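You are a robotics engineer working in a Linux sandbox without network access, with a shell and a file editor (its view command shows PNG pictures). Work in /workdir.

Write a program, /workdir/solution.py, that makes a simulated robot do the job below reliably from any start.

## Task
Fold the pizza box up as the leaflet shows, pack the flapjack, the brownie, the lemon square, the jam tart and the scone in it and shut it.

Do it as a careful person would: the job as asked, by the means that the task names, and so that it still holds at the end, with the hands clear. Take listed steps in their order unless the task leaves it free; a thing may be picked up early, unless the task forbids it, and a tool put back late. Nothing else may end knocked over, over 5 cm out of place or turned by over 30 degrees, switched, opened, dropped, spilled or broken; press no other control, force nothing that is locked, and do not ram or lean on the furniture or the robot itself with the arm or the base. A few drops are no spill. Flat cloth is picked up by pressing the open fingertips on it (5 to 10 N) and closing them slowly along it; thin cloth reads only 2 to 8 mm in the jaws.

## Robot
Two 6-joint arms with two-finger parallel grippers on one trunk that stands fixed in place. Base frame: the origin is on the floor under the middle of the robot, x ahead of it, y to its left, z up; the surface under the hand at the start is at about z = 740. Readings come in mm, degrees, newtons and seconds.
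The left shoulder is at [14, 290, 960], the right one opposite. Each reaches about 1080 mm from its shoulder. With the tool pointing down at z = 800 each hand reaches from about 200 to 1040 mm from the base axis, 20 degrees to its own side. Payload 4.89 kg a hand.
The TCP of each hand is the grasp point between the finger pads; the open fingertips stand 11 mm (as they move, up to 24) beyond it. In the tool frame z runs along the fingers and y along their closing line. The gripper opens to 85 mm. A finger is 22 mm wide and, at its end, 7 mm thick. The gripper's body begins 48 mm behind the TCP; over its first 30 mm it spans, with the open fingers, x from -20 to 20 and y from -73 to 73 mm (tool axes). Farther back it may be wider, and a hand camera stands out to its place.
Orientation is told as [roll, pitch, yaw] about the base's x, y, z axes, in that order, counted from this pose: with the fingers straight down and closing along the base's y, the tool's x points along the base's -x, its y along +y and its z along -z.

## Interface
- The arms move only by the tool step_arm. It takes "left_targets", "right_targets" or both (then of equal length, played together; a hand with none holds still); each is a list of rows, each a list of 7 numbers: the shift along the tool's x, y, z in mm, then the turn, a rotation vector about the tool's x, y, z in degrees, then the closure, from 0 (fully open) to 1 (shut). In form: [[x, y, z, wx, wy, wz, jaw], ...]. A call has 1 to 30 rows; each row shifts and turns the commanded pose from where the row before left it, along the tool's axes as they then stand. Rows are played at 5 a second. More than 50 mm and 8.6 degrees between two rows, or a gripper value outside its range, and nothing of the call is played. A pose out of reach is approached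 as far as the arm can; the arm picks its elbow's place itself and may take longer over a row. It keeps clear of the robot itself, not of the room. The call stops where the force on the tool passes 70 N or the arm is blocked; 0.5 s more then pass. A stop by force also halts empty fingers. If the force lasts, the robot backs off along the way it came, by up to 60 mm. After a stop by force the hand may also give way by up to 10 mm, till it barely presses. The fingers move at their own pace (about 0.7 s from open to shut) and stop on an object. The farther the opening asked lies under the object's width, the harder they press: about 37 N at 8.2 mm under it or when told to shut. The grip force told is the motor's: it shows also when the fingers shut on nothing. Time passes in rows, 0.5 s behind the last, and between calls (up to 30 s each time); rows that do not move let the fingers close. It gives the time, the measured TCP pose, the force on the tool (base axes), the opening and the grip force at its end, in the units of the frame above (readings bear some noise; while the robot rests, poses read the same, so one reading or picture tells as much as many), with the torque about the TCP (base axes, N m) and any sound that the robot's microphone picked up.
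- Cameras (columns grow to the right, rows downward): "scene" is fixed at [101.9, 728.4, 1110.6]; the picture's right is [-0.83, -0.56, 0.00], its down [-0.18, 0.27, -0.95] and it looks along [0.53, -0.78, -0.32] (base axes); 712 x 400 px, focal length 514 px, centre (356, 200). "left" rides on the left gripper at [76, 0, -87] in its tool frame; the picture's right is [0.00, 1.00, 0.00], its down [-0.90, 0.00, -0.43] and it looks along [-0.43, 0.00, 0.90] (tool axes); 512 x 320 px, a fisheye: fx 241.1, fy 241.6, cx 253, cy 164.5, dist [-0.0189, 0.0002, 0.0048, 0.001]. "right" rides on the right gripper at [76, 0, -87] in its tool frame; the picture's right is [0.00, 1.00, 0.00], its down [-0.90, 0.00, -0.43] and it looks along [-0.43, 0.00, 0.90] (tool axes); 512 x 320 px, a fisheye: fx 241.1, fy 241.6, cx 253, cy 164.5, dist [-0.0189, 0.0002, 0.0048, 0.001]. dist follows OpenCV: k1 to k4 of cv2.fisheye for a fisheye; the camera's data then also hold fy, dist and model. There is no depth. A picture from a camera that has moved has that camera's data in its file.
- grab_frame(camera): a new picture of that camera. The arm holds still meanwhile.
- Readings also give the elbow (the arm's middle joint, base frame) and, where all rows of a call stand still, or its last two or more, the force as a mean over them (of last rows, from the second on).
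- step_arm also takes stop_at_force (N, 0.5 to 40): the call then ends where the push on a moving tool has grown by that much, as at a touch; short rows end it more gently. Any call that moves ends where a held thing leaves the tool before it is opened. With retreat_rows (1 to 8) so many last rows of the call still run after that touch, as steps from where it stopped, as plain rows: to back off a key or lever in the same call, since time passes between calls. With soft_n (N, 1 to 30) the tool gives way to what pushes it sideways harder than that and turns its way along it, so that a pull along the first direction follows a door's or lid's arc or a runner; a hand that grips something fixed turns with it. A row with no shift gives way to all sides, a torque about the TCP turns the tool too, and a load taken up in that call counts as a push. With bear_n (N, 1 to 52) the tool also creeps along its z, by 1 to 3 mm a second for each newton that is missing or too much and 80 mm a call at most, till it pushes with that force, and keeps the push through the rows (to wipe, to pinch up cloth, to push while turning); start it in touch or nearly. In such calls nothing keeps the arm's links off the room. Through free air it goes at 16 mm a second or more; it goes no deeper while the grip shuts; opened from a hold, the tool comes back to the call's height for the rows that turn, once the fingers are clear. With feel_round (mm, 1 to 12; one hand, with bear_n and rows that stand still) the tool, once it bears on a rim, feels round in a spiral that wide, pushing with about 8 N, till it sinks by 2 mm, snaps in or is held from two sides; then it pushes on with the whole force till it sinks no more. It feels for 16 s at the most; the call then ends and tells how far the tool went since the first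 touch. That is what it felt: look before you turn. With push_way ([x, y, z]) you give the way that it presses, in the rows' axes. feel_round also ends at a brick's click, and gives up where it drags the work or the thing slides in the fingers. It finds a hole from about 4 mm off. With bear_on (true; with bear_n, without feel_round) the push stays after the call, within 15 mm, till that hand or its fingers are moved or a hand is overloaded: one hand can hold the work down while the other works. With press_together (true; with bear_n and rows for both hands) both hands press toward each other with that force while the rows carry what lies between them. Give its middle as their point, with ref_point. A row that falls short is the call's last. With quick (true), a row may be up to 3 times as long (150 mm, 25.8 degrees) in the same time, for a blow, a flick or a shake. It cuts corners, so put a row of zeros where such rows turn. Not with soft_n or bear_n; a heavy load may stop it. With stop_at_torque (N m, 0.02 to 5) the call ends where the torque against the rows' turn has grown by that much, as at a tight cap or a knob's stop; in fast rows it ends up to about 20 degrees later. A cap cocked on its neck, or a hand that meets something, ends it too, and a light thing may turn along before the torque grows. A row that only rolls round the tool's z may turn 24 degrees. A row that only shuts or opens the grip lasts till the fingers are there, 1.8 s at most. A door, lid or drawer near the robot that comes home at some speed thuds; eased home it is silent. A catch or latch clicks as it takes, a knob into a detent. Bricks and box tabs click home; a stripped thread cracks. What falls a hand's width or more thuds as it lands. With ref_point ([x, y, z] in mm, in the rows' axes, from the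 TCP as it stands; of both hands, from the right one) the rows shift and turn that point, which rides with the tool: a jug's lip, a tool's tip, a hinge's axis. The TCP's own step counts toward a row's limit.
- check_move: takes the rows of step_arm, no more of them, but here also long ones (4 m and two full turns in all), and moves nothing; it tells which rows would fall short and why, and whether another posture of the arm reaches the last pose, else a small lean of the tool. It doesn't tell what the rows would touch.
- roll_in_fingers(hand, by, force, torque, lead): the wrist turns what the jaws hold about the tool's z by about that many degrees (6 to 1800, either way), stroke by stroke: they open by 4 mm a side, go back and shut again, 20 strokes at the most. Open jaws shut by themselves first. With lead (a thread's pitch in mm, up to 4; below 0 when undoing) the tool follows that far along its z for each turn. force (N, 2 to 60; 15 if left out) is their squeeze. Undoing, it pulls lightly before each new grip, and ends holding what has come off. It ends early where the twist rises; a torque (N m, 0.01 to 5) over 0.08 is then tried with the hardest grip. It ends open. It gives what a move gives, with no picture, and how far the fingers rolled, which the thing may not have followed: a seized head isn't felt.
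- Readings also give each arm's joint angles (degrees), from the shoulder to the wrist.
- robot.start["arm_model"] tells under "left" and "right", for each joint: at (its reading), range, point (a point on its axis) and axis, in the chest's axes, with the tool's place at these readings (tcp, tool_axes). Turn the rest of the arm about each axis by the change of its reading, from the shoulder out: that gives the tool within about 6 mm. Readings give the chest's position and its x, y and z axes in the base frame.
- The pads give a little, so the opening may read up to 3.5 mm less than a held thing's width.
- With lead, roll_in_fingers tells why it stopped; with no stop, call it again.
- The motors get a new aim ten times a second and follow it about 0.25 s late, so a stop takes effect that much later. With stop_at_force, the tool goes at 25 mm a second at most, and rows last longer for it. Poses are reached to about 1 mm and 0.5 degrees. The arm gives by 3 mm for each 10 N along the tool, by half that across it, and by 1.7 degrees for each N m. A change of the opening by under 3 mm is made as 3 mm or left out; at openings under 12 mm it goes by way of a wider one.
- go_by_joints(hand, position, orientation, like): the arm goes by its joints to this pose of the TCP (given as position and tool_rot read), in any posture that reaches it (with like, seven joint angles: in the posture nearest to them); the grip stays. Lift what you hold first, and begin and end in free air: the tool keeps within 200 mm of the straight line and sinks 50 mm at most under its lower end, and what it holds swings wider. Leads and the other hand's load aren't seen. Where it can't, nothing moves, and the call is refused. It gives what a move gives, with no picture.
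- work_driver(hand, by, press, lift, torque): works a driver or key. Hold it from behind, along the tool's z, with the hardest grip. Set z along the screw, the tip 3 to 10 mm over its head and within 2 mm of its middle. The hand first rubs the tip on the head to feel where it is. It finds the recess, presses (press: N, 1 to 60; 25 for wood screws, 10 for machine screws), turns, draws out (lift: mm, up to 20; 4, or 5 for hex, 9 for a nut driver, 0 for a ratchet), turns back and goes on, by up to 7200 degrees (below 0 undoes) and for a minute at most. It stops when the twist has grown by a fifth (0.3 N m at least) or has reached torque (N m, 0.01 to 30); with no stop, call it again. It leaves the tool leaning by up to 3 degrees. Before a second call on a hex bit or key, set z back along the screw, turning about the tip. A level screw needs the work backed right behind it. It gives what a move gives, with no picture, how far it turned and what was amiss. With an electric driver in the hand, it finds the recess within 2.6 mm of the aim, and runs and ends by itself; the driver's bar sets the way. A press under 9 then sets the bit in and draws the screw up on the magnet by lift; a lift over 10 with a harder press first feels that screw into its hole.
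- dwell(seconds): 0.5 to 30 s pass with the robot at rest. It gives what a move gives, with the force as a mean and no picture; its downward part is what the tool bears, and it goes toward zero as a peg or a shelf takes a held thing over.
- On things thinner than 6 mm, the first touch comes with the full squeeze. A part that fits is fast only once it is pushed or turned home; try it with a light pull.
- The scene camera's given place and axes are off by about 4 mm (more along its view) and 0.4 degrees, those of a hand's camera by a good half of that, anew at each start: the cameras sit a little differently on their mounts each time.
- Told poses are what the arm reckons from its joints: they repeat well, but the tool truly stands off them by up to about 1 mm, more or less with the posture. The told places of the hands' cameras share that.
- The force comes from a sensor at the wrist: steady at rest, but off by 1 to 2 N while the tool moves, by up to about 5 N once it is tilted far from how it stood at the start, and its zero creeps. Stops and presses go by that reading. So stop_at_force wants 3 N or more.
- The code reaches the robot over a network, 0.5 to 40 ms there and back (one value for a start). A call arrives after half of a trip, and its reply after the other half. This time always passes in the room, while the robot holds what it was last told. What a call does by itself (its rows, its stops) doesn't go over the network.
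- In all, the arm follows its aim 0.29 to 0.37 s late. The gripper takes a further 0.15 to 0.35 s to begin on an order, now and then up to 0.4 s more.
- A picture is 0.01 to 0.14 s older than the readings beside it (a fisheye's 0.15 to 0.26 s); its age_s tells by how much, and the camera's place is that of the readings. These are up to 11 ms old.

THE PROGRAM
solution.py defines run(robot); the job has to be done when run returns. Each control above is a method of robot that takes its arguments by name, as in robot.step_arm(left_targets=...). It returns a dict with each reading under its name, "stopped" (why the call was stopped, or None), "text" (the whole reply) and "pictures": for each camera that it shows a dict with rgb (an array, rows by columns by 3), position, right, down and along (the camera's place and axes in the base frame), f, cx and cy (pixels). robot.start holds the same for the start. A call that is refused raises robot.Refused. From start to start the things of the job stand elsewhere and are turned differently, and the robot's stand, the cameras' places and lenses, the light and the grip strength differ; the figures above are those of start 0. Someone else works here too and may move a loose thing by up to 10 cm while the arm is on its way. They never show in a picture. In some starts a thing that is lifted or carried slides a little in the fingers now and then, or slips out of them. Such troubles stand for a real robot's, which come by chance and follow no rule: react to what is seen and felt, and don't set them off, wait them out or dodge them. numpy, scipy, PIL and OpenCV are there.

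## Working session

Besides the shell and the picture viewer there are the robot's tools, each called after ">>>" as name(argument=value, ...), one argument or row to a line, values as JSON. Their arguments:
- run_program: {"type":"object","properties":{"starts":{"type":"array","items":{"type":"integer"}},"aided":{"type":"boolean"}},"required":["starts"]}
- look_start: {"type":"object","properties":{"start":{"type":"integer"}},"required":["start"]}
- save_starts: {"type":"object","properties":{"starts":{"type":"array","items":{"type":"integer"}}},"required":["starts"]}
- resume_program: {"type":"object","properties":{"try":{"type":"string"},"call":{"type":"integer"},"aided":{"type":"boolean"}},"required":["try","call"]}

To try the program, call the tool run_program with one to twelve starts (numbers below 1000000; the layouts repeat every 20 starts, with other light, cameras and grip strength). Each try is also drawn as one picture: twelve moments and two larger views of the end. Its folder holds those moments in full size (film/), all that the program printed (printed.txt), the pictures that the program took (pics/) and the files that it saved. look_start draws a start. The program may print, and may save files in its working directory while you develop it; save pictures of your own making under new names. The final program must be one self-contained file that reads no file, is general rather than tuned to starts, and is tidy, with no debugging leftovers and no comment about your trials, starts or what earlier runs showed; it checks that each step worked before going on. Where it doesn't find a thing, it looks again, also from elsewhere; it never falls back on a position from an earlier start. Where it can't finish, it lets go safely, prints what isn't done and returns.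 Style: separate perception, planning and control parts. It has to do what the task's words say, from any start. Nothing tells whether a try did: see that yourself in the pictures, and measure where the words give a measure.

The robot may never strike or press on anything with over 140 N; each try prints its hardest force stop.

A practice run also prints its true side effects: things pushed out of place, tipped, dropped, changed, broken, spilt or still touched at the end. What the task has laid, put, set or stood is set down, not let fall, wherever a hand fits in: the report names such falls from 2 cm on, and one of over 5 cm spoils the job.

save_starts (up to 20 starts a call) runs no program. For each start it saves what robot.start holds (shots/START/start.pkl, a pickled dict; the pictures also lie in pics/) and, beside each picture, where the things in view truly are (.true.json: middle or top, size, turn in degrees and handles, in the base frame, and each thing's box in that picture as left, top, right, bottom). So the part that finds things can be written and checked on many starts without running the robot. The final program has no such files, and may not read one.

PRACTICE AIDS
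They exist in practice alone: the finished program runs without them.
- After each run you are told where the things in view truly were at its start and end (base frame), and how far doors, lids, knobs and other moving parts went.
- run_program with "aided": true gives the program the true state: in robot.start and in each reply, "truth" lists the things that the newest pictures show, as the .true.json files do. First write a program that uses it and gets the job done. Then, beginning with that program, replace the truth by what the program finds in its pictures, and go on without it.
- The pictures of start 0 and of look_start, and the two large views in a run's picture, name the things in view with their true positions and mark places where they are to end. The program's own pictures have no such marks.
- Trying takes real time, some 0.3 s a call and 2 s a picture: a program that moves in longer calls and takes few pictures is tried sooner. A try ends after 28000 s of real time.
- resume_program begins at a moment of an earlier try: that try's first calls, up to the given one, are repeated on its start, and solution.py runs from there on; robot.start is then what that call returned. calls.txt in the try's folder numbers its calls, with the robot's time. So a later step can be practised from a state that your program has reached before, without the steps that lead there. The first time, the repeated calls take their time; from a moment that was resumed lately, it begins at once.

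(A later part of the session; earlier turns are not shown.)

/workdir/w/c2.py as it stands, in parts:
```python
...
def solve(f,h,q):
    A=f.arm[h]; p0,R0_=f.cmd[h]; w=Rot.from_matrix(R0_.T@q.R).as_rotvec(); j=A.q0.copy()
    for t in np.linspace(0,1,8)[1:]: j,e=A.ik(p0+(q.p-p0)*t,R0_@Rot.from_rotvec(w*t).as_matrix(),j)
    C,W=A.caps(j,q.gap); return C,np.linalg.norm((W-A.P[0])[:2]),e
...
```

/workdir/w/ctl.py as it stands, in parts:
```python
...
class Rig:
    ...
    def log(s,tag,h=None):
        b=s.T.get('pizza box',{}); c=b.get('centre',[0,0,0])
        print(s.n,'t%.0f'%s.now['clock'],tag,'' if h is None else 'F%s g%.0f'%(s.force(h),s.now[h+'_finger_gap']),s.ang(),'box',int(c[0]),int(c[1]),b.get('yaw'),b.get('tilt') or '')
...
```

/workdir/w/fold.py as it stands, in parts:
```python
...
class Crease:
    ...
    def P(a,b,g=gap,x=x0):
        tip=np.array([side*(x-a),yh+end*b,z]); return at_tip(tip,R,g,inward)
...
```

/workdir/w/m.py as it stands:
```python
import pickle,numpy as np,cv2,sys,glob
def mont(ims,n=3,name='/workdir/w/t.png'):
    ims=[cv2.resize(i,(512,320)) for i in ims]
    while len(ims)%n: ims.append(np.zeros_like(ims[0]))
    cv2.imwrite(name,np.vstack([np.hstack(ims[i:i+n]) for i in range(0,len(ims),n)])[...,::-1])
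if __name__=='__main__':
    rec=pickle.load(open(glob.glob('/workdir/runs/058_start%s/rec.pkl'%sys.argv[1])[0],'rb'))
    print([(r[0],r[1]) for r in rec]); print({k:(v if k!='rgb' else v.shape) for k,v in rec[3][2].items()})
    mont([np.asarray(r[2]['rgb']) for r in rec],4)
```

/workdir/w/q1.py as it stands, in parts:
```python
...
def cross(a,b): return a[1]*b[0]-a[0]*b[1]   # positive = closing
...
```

```bash
mkdir -p /workdir/src && cd /workdir/src && cat > 0_head.py <<'E'
"""Folds the pizza box, packs the five cakes in it and shuts it.

Parts: geometry (frames and the card's model), perception (pictures to the state of
the box and the cakes), planning (tool paths) and control (moves, checks, retries).
Lengths are in mm, angles in degrees and forces in N.
"""
import re
from dataclasses import dataclass, field, replace

import cv2
import numpy as np
from scipy.spatial.transform import Rotation

# ======================================================================================
# Geometry
# ======================================================================================

X, Y, Z = np.eye(3)
TABLE = 740.0                       # height of the table top
CARD = 2.75                         # thickness of the card
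OPEN = 85.3                         # widest opening of a gripper
DOWN = np.diag([-1.0, 1.0, -1.0])   # tool axes with the fingers straight down
HANDS = ("left", "right")


def sind(angle):
    return np.sin(np.radians(angle))


def cosd(angle):
    return np.cos(np.radians(angle))


def wrap(angle, period=360.0):
    """The equivalent of an angle that lies nearest to zero."""
    return (angle + period / 2) % period - period / 2


def turn(x=0.0, y=0.0, z=0.0):
    """Matrix of a rotation vector."""
    return cv2.Rodrigues(np.radians([x, y, z]))[0]


def facing(yaw, lean_x=0.0, lean_y=0.0):
    """Tool axes pointing down, turned by yaw, with the wrist leaning toward +x and +y."""
    return turn(-lean_y, lean_x) @ turn(z=yaw) @ DOWN


def tip_length(gap):
    """How far the fingertips stand beyond the TCP at this opening."""
    return np.sqrt(57.15 ** 2 - (gap / 2 - 6.7) ** 2) - 32.85


@dataclass(frozen=True, eq=False)
class Pose:
    """Place, axes and opening of a gripper."""
    place: np.ndarray
    axes: np.ndarray
    gap: float

    def shifted(self, x=0.0, y=0.0, z=0.0):
        return replace(self, place=self.place + [x, y, z])

    def opened(self, gap):
        return replace(self, gap=gap)

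    @property
    def tip(self):
        return self.place + tip_length(self.gap) * self.axes[:, 2]


def at_tip(point, axes, gap=0.0, toward=None):
    """Pose with the middle of the fingertips, or the tip on the side `toward`, at a point."""
    side = 0.0 if toward is None else np.sign(axes[:, 1] @ toward) * gap / 2
    return Pose(np.asarray(point, float) - axes @ [0, side, tip_length(gap)], axes, gap)


@dataclass(frozen=True, eq=False)
class Panel:
    """A face of the flat blank. It folds up about the line `hinge` along `out`."""
    parent: str
    out: np.ndarray
    hinge: float
    outline: list


def symmetric(*half):
    return [*half, *[(-x, y) for x, y in reversed(half)]]


def lay_out_blank():
    """The panels in the box's frame: origin under the base's middle, +y to the front wall."""
    panels = {
        "base": Panel("", Y, 0.0, symmetric((86.5, -91.5), (86.5, 91.5))),
        "front wall": Panel("base", Y, 91.5, symmetric((88.5, 91.5), (88.5, 139))),
        "wall top": Panel("front wall", Y, 139, symmetric((84, 139), (84, 146))),
        "inner wall": Panel("wall top", Y, 146, symmetric(
            (84, 146), (81, 193.5), (65, 193.5), (63, 196.5), (32, 196.5), (30, 193.5))),
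        "back wall": Panel("base", -Y, 91.5, symmetric((87.5, -91.5), (87.5, -140))),
        "lid": Panel("back wall", -Y, 140, symmetric((82.5, -140), (82.5, -313))),
        "flap": Panel("lid", -Y, 313, symmetric((78, -313), (66, -354.5))),
    }
    for side, sign in (("far", 1), ("near", -1)):
        for name, parent, out, hinge, outline in (
            ("side", "base", sign * X, 86.5, [(86.5, -89), (135, -89), (135, 88), (86.5, 88)]),
            ("front ear", f"{side} side", Y, 88,
             [(90.5, 88), (134.5, 88), (134.5, 128), (124, 148.5), (90.5, 148.5)]),
            ("back ear", f"{side} side", -Y, 89,
             [(90, -89), (133.5, -89), (133.5, -124), (123, -144), (90, -144)]),
            ("wing", "lid", sign * X, 82,
             [(82, -147), (101, -152), (116, -169), (123.5, -192), (123.5, -292), (82, -307)]),
        ):
            panels[f"{side} {name}"] = Panel(parent, out, hinge, [(sign * x, y) for x, y in outline])
    return panels


PANELS = lay_out_blank()
CREASES = [name for name in PANELS if name != "base"]
PLACEMENT = ["x", "y", "yaw"]


class Box(dict):
    """State of the box: x, y and yaw of its base, and the angle of each crease."""

    def but(self, changes):
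        return Box({**self, **changes})

    @property
    def origin(self):
        return np.array([self["x"], self["y"], TABLE])

    @property
    def axes(self):
        return turn(z=self["yaw"])

    def point(self, local):
        return self.origin + np.asarray(local, float) @ self.axes.T

    def local(self, point):
        return (np.asarray(point, float) - self.origin) @ self.axes

    def pose(self, local):
        return Pose(self.point(local.place), self.axes @ local.axes, local.gap)

    def path(self, poses):
        return [self.pose(pose) for pose in poses]

    def frames(self):
        """For each panel, the rotation and shift that take the flat blank to where it is."""
        frames = {"base": (self.axes, self.origin)}
        for name in CREASES:
            panel = PANELS[name]
            axes, shift = frames[panel.parent]
            pivot = panel.out * panel.hinge + Z * CARD / 2
            folded = axes @ turn(panel.out[1] * self[name], -panel.out[0] * self[name])
            frames[name] = folded, shift + (axes - folded) @ pivot
        return frames


E
cat > 1_see.py <<'E'
# ======================================================================================
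# Perception
# ======================================================================================

CARD_OVER_TABLE = 0.28      # usual lead of the card over the table in log(red / green)
DARK = 45                   # below this green level a pixel's hue tells nothing


@dataclass
class Camera:
    """What is learnt about a camera: its mount's error and how it renders the table."""
    mount: np.ndarray = field(default_factory=lambda: np.zeros(6))
    table_hue: float = 0.0
    card_hue: float = CARD_OVER_TABLE


def sample(image, pixels):
    """Values of an image at pixel places (any shape by 2); zero outside of it."""
    flat = pixels.reshape(pixels.shape[0], -1, 2).astype(np.float32)
    values = cv2.remap(image, flat, None, cv2.INTER_LINEAR)
    return values.reshape(pixels.shape[:-1] + image.shape[2:])


def hue(rgb):
    return np.log((rgb[..., 0] + 2) / (rgb[..., 1] + 2))


class View:
    """A picture together with the camera that took it."""

    def __init__(self, name, picture, camera):
        self.name, self.camera, self.lens = name, camera, picture
        self.rgb = np.asarray(picture["rgb"], np.float32)
        self.smooth = cv2.GaussianBlur(self.rgb, (0, 0), 1.0)
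        self.place = np.asarray(picture["position"], float)
        self.axes = np.column_stack([picture[key] for key in ("right", "down", "along")])

    def project(self, points, mount=None):
        mount = self.camera.mount if mount is None else mount
        x, y, z = np.moveaxis((points - self.place) @ (self.axes @ turn(*mount[3:])) - mount[:3], -1, 0)
        if self.lens.get("model") == "fisheye":
            radius = np.hypot(x, y) + 1e-9
            angle = np.minimum(np.arctan2(radius, z), 1.7)
            scale = angle * np.polyval([*self.lens["dist"][::-1], 1], angle ** 2) / radius
        else:
            scale = 1 / np.maximum(z, 1.0)
        return np.stack([self.lens["f"] * scale * x + self.lens["cx"],
                         self.lens.get("fy", self.lens["f"]) * scale * y + self.lens["cy"]], -1)

    def cardness(self, rgb):
        """+1 where a colour is the card's, -1 where it is the table's, 0 where neither."""
        table, card = self.camera.table_hue, self.camera.card_hue
        level = (hue(rgb) - table) / (card - table)
        return (rgb[..., 1] > DARK) * (((level > 0.68) & (level < 1.9)) * 1.0 - (level < 0.22))

    def draw(self, faces, shrink=1):
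        """Mask of the picture that flat faces, given by their rims, would cover."""
        mask = np.zeros((self.rgb.shape[0] // shrink, self.rgb.shape[1] // shrink), np.uint8)
        pixels = (self.project(np.concatenate(faces)) + 0.5) / shrink - 0.5
        corners = np.round(np.clip(pixels, -2000, 2000) * 16).astype(np.int32)
        for rim in np.split(corners, np.cumsum([len(face) for face in faces[:-1]])):
            cv2.fillPoly(mask, [rim], 1, shift=4)
        return mask


def table_grid(x_range, y_range, pitch, z=TABLE):
    x, y = np.meshgrid(np.arange(*x_range, pitch), np.arange(*y_range, pitch), indexing="ij")
    return np.stack([x, y, np.full(x.shape, z)], -1).astype(float)


# ---- the box -------------------------------------------------------------------------

def rim_of(outline, spacing):
    """Points all round an outline, its corners among them, and its direction at each."""
    corners = np.column_stack([outline, np.full(len(outline), CARD / 2)])
    points, ways = [], []
    for start, end in zip(corners, np.roll(corners, -1, 0)):
        length = np.linalg.norm(end - start)
        count = max(1, round(length / spacing))
        points += [start + (end - start) * i / count for i in range(count)]
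        ways += [(end - start) / length * (i > 0) for i in range(count)]
    return np.array(points), np.array(ways)


FINE_RIMS = {name: rim_of(panel.outline, 4.0) for name, panel in PANELS.items()}
COARSE_RIMS = {name: rim_of(panel.outline, 30.0) for name, panel in PANELS.items()}


def faces_of(box, rims=COARSE_RIMS):
    return [rims[name][0] @ axes.T + shift for name, (axes, shift) in box.frames().items()]


def find_blank(views):
    """Where the flat blank lies on the table, roughly, or None if it doesn't show."""
    pitch, radius = 5.0, 58
    grid = table_grid((0, 1100), (-700, 800), pitch)
    within_reach = (np.abs(grid[..., 0] - 520) < 220) & (np.abs(grid[..., 1]) < 500)
    evidence = np.zeros(grid.shape[:2], np.float32)
    for view in views:
        rgb = sample(view.smooth, view.project(grid))
        lit = within_reach & (rgb[..., 1] > DARK)
        if lit.any():
            view.camera.table_hue = np.percentile(hue(rgb[lit]), 12)
            view.camera.card_hue = view.camera.table_hue + CARD_OVER_TABLE
            evidence += view.cardness(rgb)
    flat = Box.fromkeys(PLACEMENT + CREASES, 0.0)
    middle = np.array([0.0, -80.0, 0.0])
    best_score, best = 0.35, None
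    for yaw in range(-180, 180, 4):
        box = flat.but({"yaw": yaw})
        shape = np.zeros((2 * radius + 1,) * 2, np.uint8)
        for face in faces_of(box):
            corners = (face - box.point(middle))[:, 1::-1] / pitch + radius
            cv2.fillPoly(shape, [np.round(corners * 16).astype(np.int32)], 1, shift=4)
        pattern = 2.0 * shape - cv2.dilate(shape, np.ones((9, 9), np.uint8))
        scores = cv2.matchTemplate(np.clip(evidence, -1, 1), pattern.astype(np.float32), cv2.TM_CCORR)
        row, column = np.unravel_index(scores.argmax(), scores.shape)
        if scores.max() / np.abs(pattern).sum() > best_score:
            best_score = scores.max() / np.abs(pattern).sum()
            x, y, _ = grid[row + radius, column + radius] - box.axes @ middle
            best = box.but({"x": x, "y": y})
    return best


def learn_colours(views, box):
    """Sets each camera's hues of card and table from the blank and its surroundings."""
    for camera in {id(view.camera): view.camera for view in views}.values():
        card, table = [], []
        for view in (view for view in views if view.camera is camera):
            mask, lit = view.draw(faces_of(box)), view.smooth[..., 1] > DARK
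            around = cv2.dilate(mask, np.ones((31, 31))) - cv2.dilate(mask, np.ones((11, 11)))
            card += list(hue(view.smooth[lit & (cv2.erode(mask, np.ones((7, 7))) > 0)]))
            table += list(hue(view.smooth[lit & (around > 0)]))
        if min(len(card), len(table)) > 300:
            camera.card_hue, camera.table_hue = np.median(card), np.median(table)


def search_box(views, box, loose):
    """Moves the box, and swings the loose creases, till the model best covers the card."""
    shrink = 2
    evidence = [cv2.resize(view.cardness(view.smooth).astype(np.float32), None, fx=1 / shrink,
                           fy=1 / shrink, interpolation=cv2.INTER_AREA) for view in views]

    def cover(state):
        faces = faces_of(state)
        return sum(float(e[view.draw(faces, shrink) > 0].sum()) for view, e in zip(views, evidence))

    def best_of(states):
        scores = [cover(state) for state in states]
        return states[int(np.argmax(scores))] if max(scores) > scores[0] + 25 else states[0]

    def slide(state):
        for step in (24, 12, 6):
            for _ in range(8):
                moves = [("x", step), ("y", step), ("yaw", step / 3)]
                better = best_of([state] + [state.but({key: state[key] + sign * size})
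                                            for key, size in moves for sign in (-1, 1)])
                if better is state:
                    break
                state = better
        return state

    box = slide(box)
    for name in loose:
        box = best_of([box] + [box.but({name: angle}) for angle in range(0, 121, 10)])
    return slide(box) if loose else box


def match_edges(view, box, reach):
    """Pairs the model's silhouette with the picture's card-to-table edges near it.

    Gives the indices of the rim points, the picture's normals there and how far along
    its normal each point ought to show.
    """
    frames = box.frames()
    points = np.concatenate(faces_of(box, FINE_RIMS))
    ways = np.concatenate([FINE_RIMS[name][1] @ axes.T for name, (axes, _) in frames.items()])
    thick = np.concatenate([np.tile(axes[:, 2], (len(FINE_RIMS[name][0]), 1))
                            for name, (axes, _) in frames.items()])
    pixels = view.project(points)
    tangents = view.project(points + ways) - pixels
    lengths = np.linalg.norm(tangents, axis=1)
    normals = tangents[:, ::-1] * [1, -1] / np.maximum(lengths, 1e-9)[:, None]
    mask = view.draw(faces_of(box))
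    normals[sample(mask, pixels + 3 * normals) > 0] *= -1
    bulge = np.abs(np.sum((view.project(points + thick * CARD / 2) - pixels) * normals, 1))
    probes = pixels[:, None] + np.array([-2.5, 2.5, 5.0])[:, None] * normals[:, None]
    index = np.flatnonzero((lengths > 0.25) & np.all(sample(mask, probes) == [1, 0, 0], 1))
    if not len(index):
        return index, normals[index], np.zeros(0)
    pixels, normals, bulge = pixels[index], normals[index], bulge[index]

    steps = np.arange(-reach - 3, reach + 3.1, 0.5)
    line = pixels[:, None] + (bulge[:, None] + steps)[..., None] * normals[:, None]
    sharp, smooth = sample(view.rgb, line), sample(view.smooth, line)
    inside, outside = smooth[:, :-13], smooth[:, 13:]
    ratio = (inside + outside)[..., 0] / ((inside + outside)[..., 1] + 1e-6)
    before, after = (part[..., 0] - ratio * part[..., 1] for part in (sharp[:, 6:-7], sharp[:, 7:-6]))
    contrast = (hue(inside) - hue(outside)) / (view.camera.card_hue - view.camera.table_hue)
    is_edge = ((before > 0) & (after <= 0) & (contrast > 0.55)
               & (view.cardness(inside) > 0) & (view.cardness(outside) < 0))
    offsets = np.where(is_edge, steps[6:-7] + 0.5 * before / np.maximum(before - after, 1e-6), np.inf)
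    offsets = offsets[np.arange(len(index)), np.abs(offsets).argmin(1)]
    found = np.isfinite(offsets)
    return index[found], normals[found], (np.sum(pixels * normals, 1) + bulge + offsets)[found]


def fit_box(views, start, expected, spread, calibrate=False):
    """Fits the box to the card's edges in the views, weighed against what is expected.

    `spread` tells how far each value may be off the expected one. With `calibrate` the
    cameras' mounts are fitted too. Gives the box and how far each value may still be off.
    """
    keys, box = list(spread), start
    cameras = list({view.name: view.camera for view in views}.items()) if calibrate else []
    sigmas = [spread[key] for key in keys]
    for name, _ in cameras:
        sigmas += [5, 5, 10, 0.5, 0.5, 0.5] if name == "scene" else [2.5, 2.5, 3.5, 0.3, 0.3, 0.3]
    for reach in (14, 10, 6, 4, 3, 3):
        normal_matrix = np.diag(np.power(sigmas, -2.0))
        drift = [box[key] - expected[key] for key in keys] + [v for _, c in cameras for v in c.mount]
        gradient = -normal_matrix @ drift
        points = np.concatenate(faces_of(box, FINE_RIMS))
        nudged = np.array([np.concatenate(faces_of(box.but({key: box[key] + 0.1}), FINE_RIMS)) for key in keys])
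        for view in views:
            index, normals, wanted = match_edges(view, box, reach)
            shown = np.sum(view.project(points[index]) * normals, -1)
            columns = list(np.sum(view.project(nudged[:, index]) * normals, -1))
            for name, camera in cameras:
                columns += [np.sum(view.project(points[index], camera.mount + nudge) * normals, -1)
                            if name == view.name else shown for nudge in 0.1 * np.eye(6)]
            slopes = (np.array(columns) - shown) / 0.1
            weights = 0.5 / (1 + ((wanted - shown) / (reach / 3)) ** 2) ** 2
            normal_matrix += (slopes * weights) @ slopes.T
            gradient += (slopes * weights) @ (wanted - shown)
        step = np.linalg.solve(normal_matrix, gradient)
        box = box.but({key: box[key] + change for key, change in zip(keys, step)})
        for (_, camera), change in zip(cameras, step[len(keys):].reshape(-1, 6)):
            camera.mount = camera.mount + change
    return box, dict(zip(keys, np.sqrt(np.diag(np.linalg.inv(normal_matrix)))))


E
cd ../w && cat > p1.py <<'E'
import pickle,glob,time,json,sys
exec(open('/workdir/src/0_head.py').read()); exec(open('/workdir/src/1_see.py').read())
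np.set_printoptions(precision=2,suppress=True,linewidth=200)
def calib(rec):
    cams={c:Camera() for c in ('scene','left','right')}
    V=[View(c,p,cams[c]) for tag,c,p,T,_ in rec if tag in('start','cal')]
    t=time.time(); b=find_blank(V[:3]); t1=time.time(); b0=dict(b)
    learn_colours(V,b); sp=dict(x=20,y=20,yaw=5)
    b,_=fit_box(V,b,b,sp); learn_colours(V,b); b1=dict(b)
    b,s=fit_box(V,b,b,sp,True)
    return cams,V,b,b0,b1,(t1-t,time.time()-t1)
if __name__=='__main__':
  for f in sorted(glob.glob('/workdir/runs/058_*/rec.pkl')):
    rec=pickle.load(open(f,'rb')); tr=np.array([*rec[0][3]['pizza box']['centre'][:2],0])
    cams,V,b,b0,b1,t=calib(rec); e=lambda b:np.array([b[k] for k in PLACEMENT])-tr
    print(f[-11:-8],e(b0),e(b1),e(b),np.array(t))
    for c,k in cams.items(): print('   ',c,k.mount,'%.2f %.2f'%(k.table_hue,k.card_hue),end='')
    out=[]
    for v in V:
        i,n,w=match_edges(v,b,3); r=w-np.sum(v.project(np.concatenate(faces_of(b,FINE_RIMS))[i])*n,1)
        out.append('%d:%.1f/%.1f'%(len(i),np.median(r),np.std(r)))
    print('\n   ',*out)
E
python3 p1.py
```

```text
100 [0. 0. 0.] [ 0.64 -1.17  0.1 ] [0.24 1.37 0.11] [0.14 0.4 ]
    scene [-2.94 -0.8  -1.73 -0.19  0.03  0.37] -0.04 0.25    left [ 2.27 -1.08 -1.1   0.    0.13  0.05] -0.08 0.19    right [ 1.45  0.5  -1.75 -0.11 -0.22 -0.29] -0.08 0.19
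    350:-0.0/0.3 364:-0.0/0.5 224:-0.2/0.4 348:-0.2/0.6 345:0.0/0.4 252:0.2/0.6 240:0.1/0.6 143:-0.1/0.6 118:-0.1/0.4 350:0.0/0.4
101 [0. 0. 0.] [ 0.57 -1.22  0.08] [ 1.11 -0.91 -0.04] [0.14 0.37]
    scene [-0.09 -1.04 -5.39 -0.58  0.17  0.22] -0.09 0.19    left [ 1.41  0.36  2.27 -0.34  0.14 -0.13] -0.11 0.15    right [ 2.01  1.23 -0.46  0.22 -0.3  -0.01] -0.11 0.16
    241:0.0/0.4 249:-0.3/0.5 150:-0.4/0.5 349:-0.1/0.5 342:0.0/0.5 253:0.3/0.9 241:0.0/0.6 140:0.1/0.4 118:-0.1/0.5 241:0.0/0.3
104 [0. 0. 0.] [-0.54  1.23 -0.25] [ 1.05  1.49 -0.12] [0.14 0.36]
    scene [-3.19  0.47  2.02 -0.46 -0.07 -0.  ] -0.10 0.18    left [ 1.75  0.35  0.83 -0.19 -0.25 -0.02] -0.08 0.19    right [ 4.23  3.28  0.06 -0.17 -0.85 -0.1 ] -0.11 0.15
    238:0.0/0.4 204:-0.2/0.4 113:0.2/0.9 348:-0.2/0.6 341:0.0/0.9 235:0.1/1.2 218:0.2/0.6 143:0.2/0.8 114:0.1/0.4 236:0.0/0.4
109 [0. 5. 0.] [ 0.39  1.52 -0.02] [ 1.56  1.47 -0.02] [0.13 0.35]
    scene [ 2.95 -2.86 -8.37 -0.62  0.39 -0.35] -0.08 0.18    left [ 0.19  3.04  2.97  0.12  0.21 -0.24] -0.05 0.22    right [ 1.84  1.07 -4.63  0.01 -0.5  -0.15] -0.09 0.18
    191:-0.0/0.4 215:-0.2/0.5 86:0.3/0.8 348:-0.3/0.6 337:-0.1/0.5 239:0.3/1.0 229:0.2/0.7 140:-0.1/0.6 117:-0.0/0.5 187:-0.0/0.4
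110 [  5. -10.   0.] [ 1.84 -5.37 -0.3 ] [-0.09  0.53 -0.04] [0.13 0.34]
    scene [-3.83 -0.75  1.92 -0.37  0.12 -0.44] -0.05 0.21    left [ 1.19  0.48 -7.23 -0.12 -0.14  0.07] -0.09 0.17    right [ 0.69  1.04  0.77 -0.14  0.04  0.09] -0.00 0.00
    204:0.0/0.3 237:-0.1/0.5 1:1.2/0.0 348:-0.1/0.5 23:0.3/1.6 198:0.1/0.5 25:0.1/1.3 144:0.1/0.3 7:-0.5/1.4 203:0.0/0.3
113 [0. 0. 0.] [ 0.58 -2.72  0.2 ] [ 0.77 -1.59 -0.04] [0.13 0.35]
    scene [-2.65 -4.48 -1.3  -0.16  0.09 -0.14] -0.13 0.14    left [ 1.47  0.93 -3.05 -0.19 -0.24 -0.16] -0.10 0.16    right [ 0.92 -2.46 -3.05  0.11 -0.   -0.22] -0.11 0.16
    244:0.0/0.4 244:-0.1/0.5 180:-0.3/0.4 348:-0.1/0.5 344:0.0/0.5 230:0.1/0.7 239:0.1/0.6 142:0.1/0.8 119:0.0/0.6 244:-0.0/0.4
```

```bash
cd /workdir/w && cat > p2.py <<'E'
from p1 import *
from m import mont
acc={}; orth=[]
for f in sorted(glob.glob('/workdir/runs/058_*/rec.pkl')):
    rec=pickle.load(open(f,'rb'))
    if '110' in f[-12:]: bad=[np.asarray(r[2]['rgb']) for r in rec if r[1]=='right'][:3]; continue
    cams,V,b,*_=calib(rec); P=np.concatenate(faces_of(b,FINE_RIMS)); W=np.concatenate([FINE_RIMS[n][1] for n in b.frames()])
    for v in V:
        if v.name=='scene': continue
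        i,n,w=match_edges(v,b,5); N=np.cross(W[i],Z)@b.axes.T; sc=np.sum((v.project(P[i]+N)-v.project(P[i]))*n,1)
        th=np.abs(np.sum((v.project(P[i]+Z*CARD/2)-v.project(P[i]))*n,1))
        r=(w-np.sum(v.project(P[i])*n,1))/np.abs(sc)
        for k,x,s in zip(i,r,sc):
            if abs(s)>.6: acc.setdefault(k,[]).append(x)
        g=table_grid((-150,150),(-370,210),.4,CARD); im=sample(v.rgb,v.project(b.point(g))); 
        d=b.point(g)-v.place; wgt=(im[...,1]>70)*(np.abs(d[...,2])/np.linalg.norm(d,axis=-1))**12/np.abs(d[...,2])**3
        orth.append((im*wgt[...,None],wgt))
im=(sum(o[0] for o in orth)/(sum(o[1] for o in orth)[...,None]+1e-20)).clip(0,255).astype(np.uint8).copy()
for n,p in PANELS.items():
    for x,y in rim_of(p.outline,3)[0][:,:2]: cv2.circle(im,(round((y+370)/.4),round((x+150)/.4)),1,(255,0,0),-1)
cv2.imwrite('t.png',np.vstack([im,cv2.resize(np.hstack(bad),(im.shape[1],300))])[...,::-1])
k=0
for n in b.frames():
    pts,ways=FINE_RIMS[n]; seg=[]; cur=[]
    for j in range(len(pts)):
        if not ways[j].any():
            cur=[]; seg.append((pts[j,:2],cur))
        if len(acc.get(k+j,[]))>4: cur.append(np.median(acc[k+j]))
    k+=len(pts)
    for p,c in seg:
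        if c: print(n,p,np.round([np.mean(a) for a in np.array_split(c,min(len(c),4))],1))
E
python3 p2.py
```

```text
inner wall [ 84. 146.] [ 0.2  0.3  0.4 -0.1]
inner wall [ 81.  193.5] [0.3 0.3 0.5]
inner wall [ 63.  196.5] [0.2 0.3 0.2 0.2]
inner wall [ 30.  193.5] [-0.2 -0.4 -0.3 -0.5]
inner wall [-32.  196.5] [-0.8 -0.7 -0.6 -0.9]
inner wall [-65.  193.5] [-0.6 -0.8 -0.8]
inner wall [-81.  193.5] [0.8 0.5 0.3 0.1]
lid [  82.5 -140. ] [1.4]
lid [  82.5 -313. ] [2.2 1.9]
lid [ -82.5 -313. ] [1.3]
flap [  78. -313.] [0.5 0.2 0.1 0.1]
flap [  66.  -354.5] [-0.5 -0.5 -0.6 -0.6]
flap [ -66.  -354.5] [0.3 0.2 0.4 0.3]
far side [135. -89.] [0.2 0.5 0.4 0.5]
far front ear [134.5  88. ] [-1.  -0.9 -0.9 -1. ]
far front ear [134.5 128. ] [-0.9 -0.9 -0.7 -0.7]
far front ear [124.  148.5] [ 0.3  0.1 -0.1 -0.3]
far back ear [133.5 -89. ] [0.5 0.3 0.5 0.5]
far back ear [ 133.5 -124. ] [ 0.1  0.1 -0.  -0.1]
far back ear [ 123. -144.] [-0.1 -0.1 -0.1 -0.4]
far wing [ 101. -152.] [-1.8 -1.6 -2.1 -2.3]
far wing [ 116. -169.] [-1.9 -0.9 -0.5  0.2]
far wing [ 123.5 -192. ] [0.2 0.2 0.2 0.1]
far wing [ 123.5 -292. ] [-0.3  0.1  0.3  0.6]
near side [-135.  -89.] [0.4 0.1 0.  0.1]
near front ear [-134.5   88. ] [-1.3 -1.1 -1.3 -1.4]
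near front ear [-134.5  128. ] [-1. -1. -1. -1.]
near front ear [-124.   148.5] [-0.6 -0.7 -0.6 -0.6]
near back ear [-133.5  -89. ] [0.4 0.4 0.2]
near back ear [-133.5 -124. ] [-0.1 -0.1 -0.2  0. ]
near back ear [-123. -144.] [ 0.3  0.1 -0.  -0.1]
near wing [-101. -152.] [-2.1 -2.2 -2.7 -3.2]
near wing [-116. -169.] [-2.2 -1.3 -0.6 -0.2]
near wing [-123.5 -192. ] [-0.3 -0.4 -0.3 -0.2]
near wing [-123.5 -292. ] [-0.6 -0.3  0.2  0.4]
```

View /workdir/w/t.png

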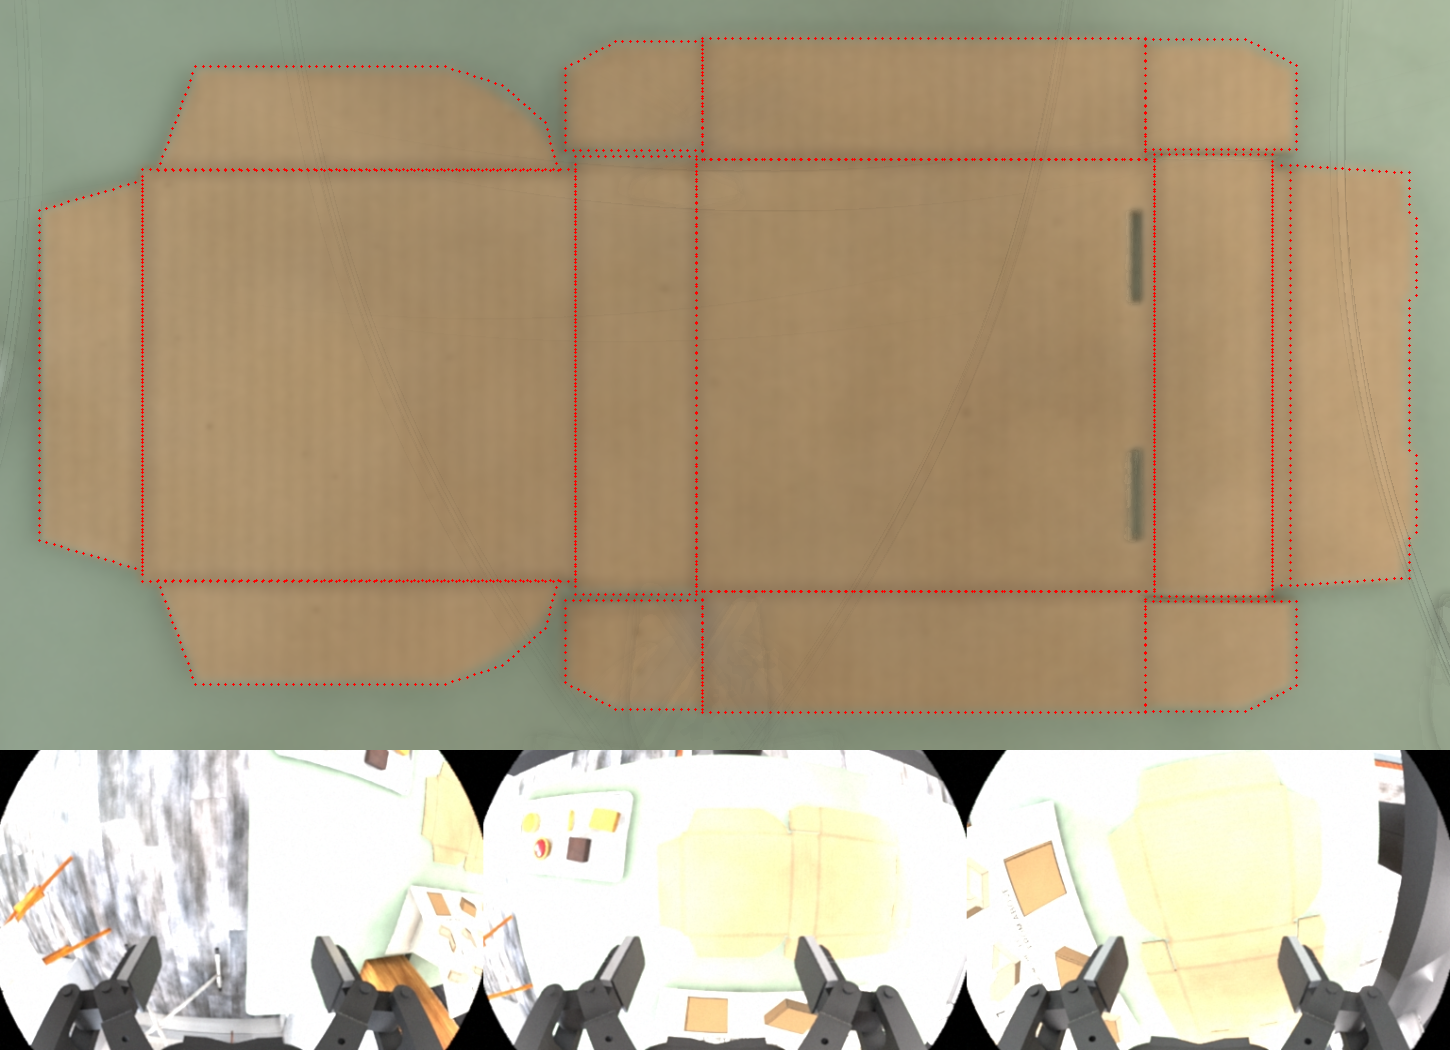

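```bash
cd /workdir/w && cat > a.py <<'E'
import pickle,numpy as np,cv2,glob
ims=[]
for n in range(20):
    d=pickle.load(open(f'/workdir/shots/{n}/start.pkl','rb'))
    r=[np.asarray(d['pictures'][c]['rgb']) for c in ('left','right')]
    print(n,[(int(i.mean()),round(float((i[...,1]>=254).mean()),2)) for i in r],end='; ')
    ims.append(np.hstack([cv2.resize(i,(192,120),interpolation=cv2.INTER_AREA) for i in r]))
cv2.imwrite('t.png',np.vstack([np.hstack(ims[i:i+4]) for i in range(0,20,4)])[...,::-1])
for f in sorted(glob.glob('/workdir/runs/058_*/rec.pkl')):
    rec=pickle.load(open(f,'rb')); print(f[-11:-8],[(c[0],int(np.mean(p['rgb']))) for tag,c,p,T,_ in rec])
E
python3 a.py
```

```text
0 [(138, 0.0), (130, 0.0)]; 1 [(137, 0.0), (123, 0.0)]; 2 [(140, 0.0), (138, 0.01)]; 3 [(130, 0.0), (114, 0.0)]; 4 [(139, 0.0), (105, 0.0)]; 5 [(110, 0.0), (115, 0.0)]; 6 [(141, 0.0), (128, 0.0)]; 7 [(151, 0.0), (127, 0.0)]; 8 [(147, 0.0), (137, 0.0)]; 9 [(119, 0.0), (117, 0.0)]; 10 [(111, 0.0), (134, 0.0)]; 11 [(115, 0.0), (108, 0.0)]; 12 [(141, 0.0), (140, 0.05)]; 13 [(131, 0.0), (110, 0.0)]; 14 [(136, 0.0), (152, 0.01)]; 15 [(143, 0.0), (146, 0.02)]; 16 [(141, 0.0), (140, 0.01)]; 17 [(120, 0.0), (116, 0.0)]; 18 [(119, 0.0), (107, 0.0)]; 19 [(109, 0.0), (102, 0.0)]; 100 [('s', 140), ('l', 135), ('r', 112), ('l', 116), ('r', 117), ('l', 112), ('r', 114), ('l', 133), ('r', 121), ('s', 119), ('r', 119), ('r', 131), ('r', 121), ('r', 138), ('r', 116)]
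101 [('s', 108), ('l', 132), ('r', 141), ('l', 116), ('r', 141), ('l', 112), ('r', 128), ('l', 131), ('r', 126), ('s', 104), ('r', 143), ('r', 158), ('r', 144), ('r', 148), ('r', 136)]
104 [('s', 107), ('l', 126), ('r', 119), ('l', 120), ('r', 119), ('l', 100), ('r', 110), ('l', 111), ('r', 125), ('s', 105), ('r', 124), ('r', 115), ('r', 126), ('r', 121), ('r', 124)]
109 [('s', 123), ('l', 133), ('r', 108), ('l', 120), ('r', 107), ('l', 104), ('r', 123), ('l', 115), ('r', 120), ('s', 119), ('r', 141), ('r', 122), ('r', 123), ('r', 117), ('r', 145)]
110 [('s', 138), ('l', 122), ('r', 206), ('l', 130), ('r', 217), ('l', 123), ('r', 205), ('l', 134), ('r', 206), ('s', 138), ('r', 221), ('r', 189)]
113 [('s', 138), ('l', 129), ('r', 143), ('l', 128), ('r', 142), ('l', 122), ('r', 122), ('l', 140), ('r', 135), ('s', 143), ('r', 141), ('r', 151), ('r', 131), ('r', 147), ('r', 149)]
```

View /workdir/w/t.png

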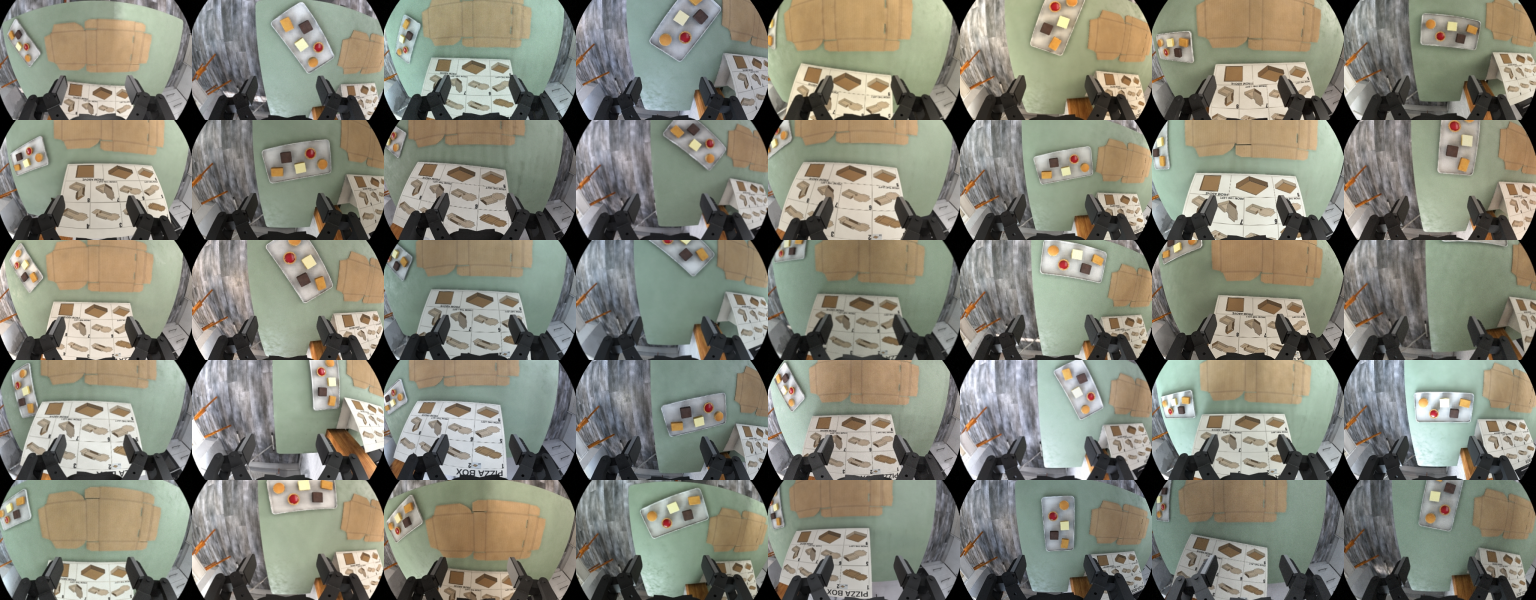

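```bash
cd /workdir/src && python3 - <<'E'
import re
s=open('0_head.py').read()
s=s.replace("[(90.5, 88), (134.5, 88), (134.5, 128), (124, 148.5), (90.5, 148.5)]","[(90.5, 88), (133.5, 88), (133.5, 128), (123, 148.3), (90.5, 148.3)]")
s=s.replace("[(90, -89), (133.5, -89), (133.5, -124), (123, -144), (90, -144)]","[(90, -89), (133.8, -89), (133.8, -123.5), (123, -144), (90, -144)]")
s=s.replace("[(82, -147), (101, -152), (116, -169), (123.5, -192), (123.5, -292), (82, -307)]","[(82, -147), (100, -153.5), (114, -170), (123.5, -192), (123.5, -292), (82, -307)]")
s=s.replace("symmetric((78, -313), (66, -354.5))","symmetric((78.5, -313), (66.2, -354))")
s=s.replace("(84, 146), (81, 193.5), (65, 193.5), (63, 196.5), (32, 196.5), (30, 193.5)","(84.5, 146), (81, 193.2), (65, 193.2), (63, 196.2), (32, 196.2), (30, 193.2)")
open('0_head.py','w').write(s)
s=open('1_see.py').read()
s=s.replace('''CARD_OVER_TABLE = 0.28      # usual lead of the card over the table in log(red / green)
DARK = 45                   # below this green level a pixel's hue tells nothing
''','''CARD_OVER_TABLE = 0.4       # by how much the card's colour is usually warmer than the table's
DARK = 45                   # below this green level a pixel's colour tells nothing
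''')
s=s.replace('''    table_hue: float = 0.0
    card_hue: float = CARD_OVER_TABLE
''','''    table_warmth: float = 0.0
    table_greenness: float = 0.0
    card_warmth: float = CARD_OVER_TABLE
''')
s=s.replace('''def hue(rgb):
    return np.log((rgb[..., 0] + 2) / (rgb[..., 1] + 2))
''','''def warmth(rgb):
    return np.log((rgb[..., 0] + 2) / (rgb[..., 2] + 2))


def greenness(rgb):
    return np.log((rgb[..., 1] + 2) ** 2 / ((rgb[..., 0] + 2) * (rgb[..., 2] + 2)))
''')
s=s.replace('''        table, card = self.camera.table_hue, self.camera.card_hue
        level = (hue(rgb) - table) / (card - table)
        return (rgb[..., 1] > DARK) * (((level > 0.68) & (level < 1.9)) * 1.0 - (level < 0.22))
''','''        known = self.camera
        level = (warmth(rgb) - known.table_warmth) / (known.card_warmth - known.table_warmth)
        is_card = (level > 0.55) & (level < 2.5)
        is_table = (level < 0.4) & (greenness(rgb) > known.table_greenness - 0.13)
        return (rgb[..., 1] > DARK) * (1.0 * is_card - is_table)
''')
s=s.replace('''            view.camera.table_hue = np.percentile(hue(rgb[lit]), 12)
            view.camera.card_hue = view.camera.table_hue + CARD_OVER_TABLE
''','''            view.camera.table_warmth = np.percentile(warmth(rgb[lit]), 15)
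            view.camera.card_warmth = view.camera.table_warmth + CARD_OVER_TABLE
''')
s=s.replace('''"""Sets each camera's hues of card''','''"""Sets each camera's colours of card''')
s=s.replace("card += list(hue(view.smooth[lit & (cv2.erode(mask, np.ones((7, 7))) > 0)]))","card.append(view.smooth[lit & (cv2.erode(mask, np.ones((7, 7))) > 0)])")
s=s.replace("table += list(hue(view.smooth[lit & (around > 0)]))","table.append(view.smooth[lit & (around > 0)])")
s=s.replace('''        if min(len(card), len(table)) > 300:
            camera.card_hue, camera.table_hue = np.median(card), np.median(table)
''','''        card, table = np.concatenate(card), np.concatenate(table)
        if min(len(card), len(table)) > 300:
            camera.card_warmth = np.median(warmth(card))
            camera.table_warmth = np.median(warmth(table))
            camera.table_greenness = np.median(greenness(table))
''')
s=s.replace('''    ratio = (inside + outside)[..., 0] / ((inside + outside)[..., 1] + 1e-6)
    before, after = (part[..., 0] - ratio * part[..., 1] for part in (sharp[:, 6:-7], sharp[:, 7:-6]))
    contrast = (hue(inside) - hue(outside)) / (view.camera.card_hue - view.camera.table_hue)
''','''    ratio = (inside + outside)[..., 0] / ((inside + outside)[..., 2] + 1e-6)
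    before, after = (part[..., 0] - ratio * part[..., 2] for part in (sharp[:, 6:-7], sharp[:, 7:-6]))
    contrast = (warmth(inside) - warmth(outside)) / (view.camera.card_warmth - view.camera.table_warmth)
''').replace("contrast > 0.55","contrast > 0.5")
open('1_see.py','w').write(s)
E
cd ../w; sed -i "s/'%.2f %.2f'%(k.table_hue,k.card_hue)/'%.2f %.2f %.2f'%(k.table_warmth,k.card_warmth,k.table_greenness)/" p1.py; python3 p1.py
cat > a.py <<'E'
from p1 import *
for n in range(20):
    d=pickle.load(open(f'/workdir/shots/{n}/start.pkl','rb')); T={t['name']:t for f in glob.glob(f'/workdir/shots/{n}/pics/*.true.json') for t in json.load(open(f))['things']}
    V=[View(c,p,Camera()) for c,p in d['pictures'].items()]; b=find_blank(V); print(b and (np.array([b[k] for k in PLACEMENT])-[*T['pizza box']['centre'][:2],0]),end=' ')
E
python3 a.py
```

```text
100 [0. 0. 0.] [ 0.63 -0.62  0.07] [0.17 1.27 0.12] [0.14 0.34]
    scene [-2.99 -1.47 -0.43 -0.22  0.03  0.33] 0.17 0.60 0.25    left [ 1.97 -1.76 -1.   -0.08  0.15  0.02] 0.08 0.50 0.25    right [ 1.51  0.39 -1.74 -0.12 -0.22 -0.31] 0.07 0.50 0.23
    357:-0.0/0.3 366:-0.0/0.3 227:-0.1/0.4 349:-0.3/0.4 346:-0.0/0.3 264:0.2/0.4 247:0.0/0.4 143:-0.1/0.4 116:-0.1/0.3 355:-0.0/0.3
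101 [0. 0. 0.] [ 0.77 -1.39  0.03] [ 1.17 -1.06 -0.05] [0.14 0.33]
    scene [-0.37 -2.48 -4.66 -0.64  0.19  0.22] 0.11 0.52 0.28    left [ 1.1  -0.36  2.27 -0.45  0.16 -0.16] 0.04 0.45 0.26    right [ 2.2   1.3  -0.42  0.23 -0.34 -0.  ] 0.01 0.43 0.24
    242:-0.0/0.3 250:-0.3/0.4 154:-0.4/0.4 351:-0.1/0.4 346:0.0/0.4 263:0.3/0.8 250:0.0/0.4 140:0.2/0.3 117:0.0/0.4 242:0.0/0.3
104 [0. 0. 0.] [-0.63  1.4  -0.26] [ 1.11  1.44 -0.13] [0.14 0.32]
    scene [-3.42  0.83  4.88 -0.45 -0.08 -0.04] 0.06 0.48 0.25    left [ 1.11 -0.58  0.75 -0.33 -0.18 -0.04] 0.09 0.51 0.25    right [ 3.93  3.5   0.29 -0.08 -0.82 -0.01] 0.03 0.44 0.25
    238:-0.0/0.3 204:-0.2/0.2 118:0.1/0.9 348:-0.2/0.4 346:0.0/1.0 249:0.1/1.2 227:0.1/0.4 142:0.2/0.7 113:0.1/0.3 236:0.0/0.3
109 [5. 5. 0.] [0.35 1.3  0.05] [ 1.54  1.35 -0.02] [0.13 0.3 ]
    scene [ 3.33 -4.59 -7.75 -0.7   0.36 -0.35] 0.08 0.50 0.26    left [-0.4   1.93  2.88 -0.03  0.28 -0.28] 0.13 0.54 0.22    right [ 1.63  1.1  -4.4   0.04 -0.47 -0.12] 0.08 0.49 0.25
    191:-0.0/0.4 219:-0.1/0.4 87:0.6/0.7 348:-0.3/0.5 347:-0.1/0.5 250:0.2/1.0 233:0.2/0.6 141:-0.1/0.4 118:0.0/0.5 191:-0.0/0.4
110 [ 5. -5.  0.] [ 0.73 -1.74 -0.56] [-0.27  0.63 -0.13] [0.13 0.31]
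    scene [-4.29 -0.89  5.17 -0.38  0.13 -0.49] 0.09 0.52 0.20    left [ 1.02  0.34 -7.1  -0.11 -0.15  0.12] 0.02 0.44 0.21    right [ 2.54  2.56  0.77 -0.03 -0.24  0.18] 0.00 0.19 0.00
    207:0.0/0.3 240:-0.1/0.3 79:0.0/0.3 349:-0.1/0.4 231:-0.1/0.5 203:0.1/0.3 201:0.2/0.6 145:0.0/0.2 91:0.0/0.5 208:0.0/0.3
113 [5. 0. 0.] [ 0.67 -2.59  0.19] [ 0.71 -1.68 -0.03] [0.14 0.32]
    scene [-2.82 -6.09 -0.88 -0.23  0.09 -0.14] -0.02 0.40 0.24    left [ 1.39  0.46 -3.02 -0.24 -0.24 -0.18] 0.02 0.43 0.23    right [ 0.94 -2.31 -3.05  0.14  0.   -0.22] 0.01 0.43 0.23
    250:0.0/0.4 247:-0.2/0.3 184:-0.2/0.4 349:-0.1/0.4 350:0.0/0.4 232:0.1/0.4 251:0.1/0.3 142:0.2/0.7 118:0.1/0.5 250:0.0/0.4
[0. 0. 0.] [ 0. -5.  0.] [ 5. -5.  0.] [0. 5. 0.] [0. 5. 0.] [  0. -10.   0.] [5. 5. 0.] [5. 0. 0.] [0. 0. 0.] [ 0. -5.  0.] [0. 0. 0.] [ 5. -5.  0.] [15.58 -5.19 -4.  ] [ 0. -5.  0.] [0. 0. 0.] [0. 5. 0.] [0. 5. 0.] [5. 0. 0.] [ 0. -5.  0.] [0. 0. 0.] 
```

```bash
cd /workdir && ls src
cd w && cat > a.py <<'E'
from p1 import *
from m import mont
tiles=[]
for f in sorted(glob.glob('/workdir/runs/058_*/rec.pkl')):
    rec=pickle.load(open(f,'rb')); cams,V,b,*_=calib(rec); T=rec[-1][3]; row=[]
    for tag,c,p,_,_ in rec:
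        if tag!='tray': continue
        v=View(c,p,cams[c]); out=[]
        for n in ('flapjack','brownie','lemon square','jam tart','scone'):
            x,y,_=T[n]['centre']; im=sample(v.rgb,v.project(table_grid((x-40,x+40),(y-40,y+40),.5,763.))); row.append(im.astype(np.uint8))
            m=np.median(im[60:100,60:100].reshape(-1,3),0); out.append('%.2f/%.2f/%d'%(warmth(m)-v.camera.table_warmth,greenness(m)-v.camera.table_greenness,m[1]))
        m=np.median(im[[0,-1]].reshape(-1,3),0); print(f[-11:-8],*out,'tray %.2f/%.2f/%d'%(warmth(m)-v.camera.table_warmth,greenness(m)-v.camera.table_greenness,m[1]))
    tiles.append(np.hstack(row))
cv2.imwrite('t.png',np.vstack([np.hstack(tiles[i:i+2]) for i in (0,2,4)])[...,::-1])
E
python3 a.py
```

```text
0_head.py
1_see.py
100 0.89/0.15/152 0.27/-0.39/60 0.16/-0.00/229 1.24/-1.88/31 0.97/0.06/132 tray -0.01/-0.21/150
101 0.87/0.13/181 0.24/-0.38/76 0.05/-0.17/254 1.22/-1.95/40 0.85/0.01/177 tray -0.03/-0.21/201
104 0.93/0.14/148 0.27/-0.38/61 0.31/0.05/232 1.26/-1.90/32 1.02/0.08/134 tray -0.00/-0.20/160
109 0.90/0.15/170 0.27/-0.36/73 0.16/-0.01/254 1.09/-1.64/46 0.97/0.08/155 tray -0.03/-0.21/186
110 0.44/0.44/254 0.29/-0.15/137 -0.00/-0.00/254 0.88/-1.16/90 0.52/0.52/254 tray 0.00/0.00/254
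113 0.74/0.10/178 0.22/-0.37/80 0.07/-0.15/228 1.15/-1.74/43 0.94/0.07/151 tray 0.03/-0.16/163
```

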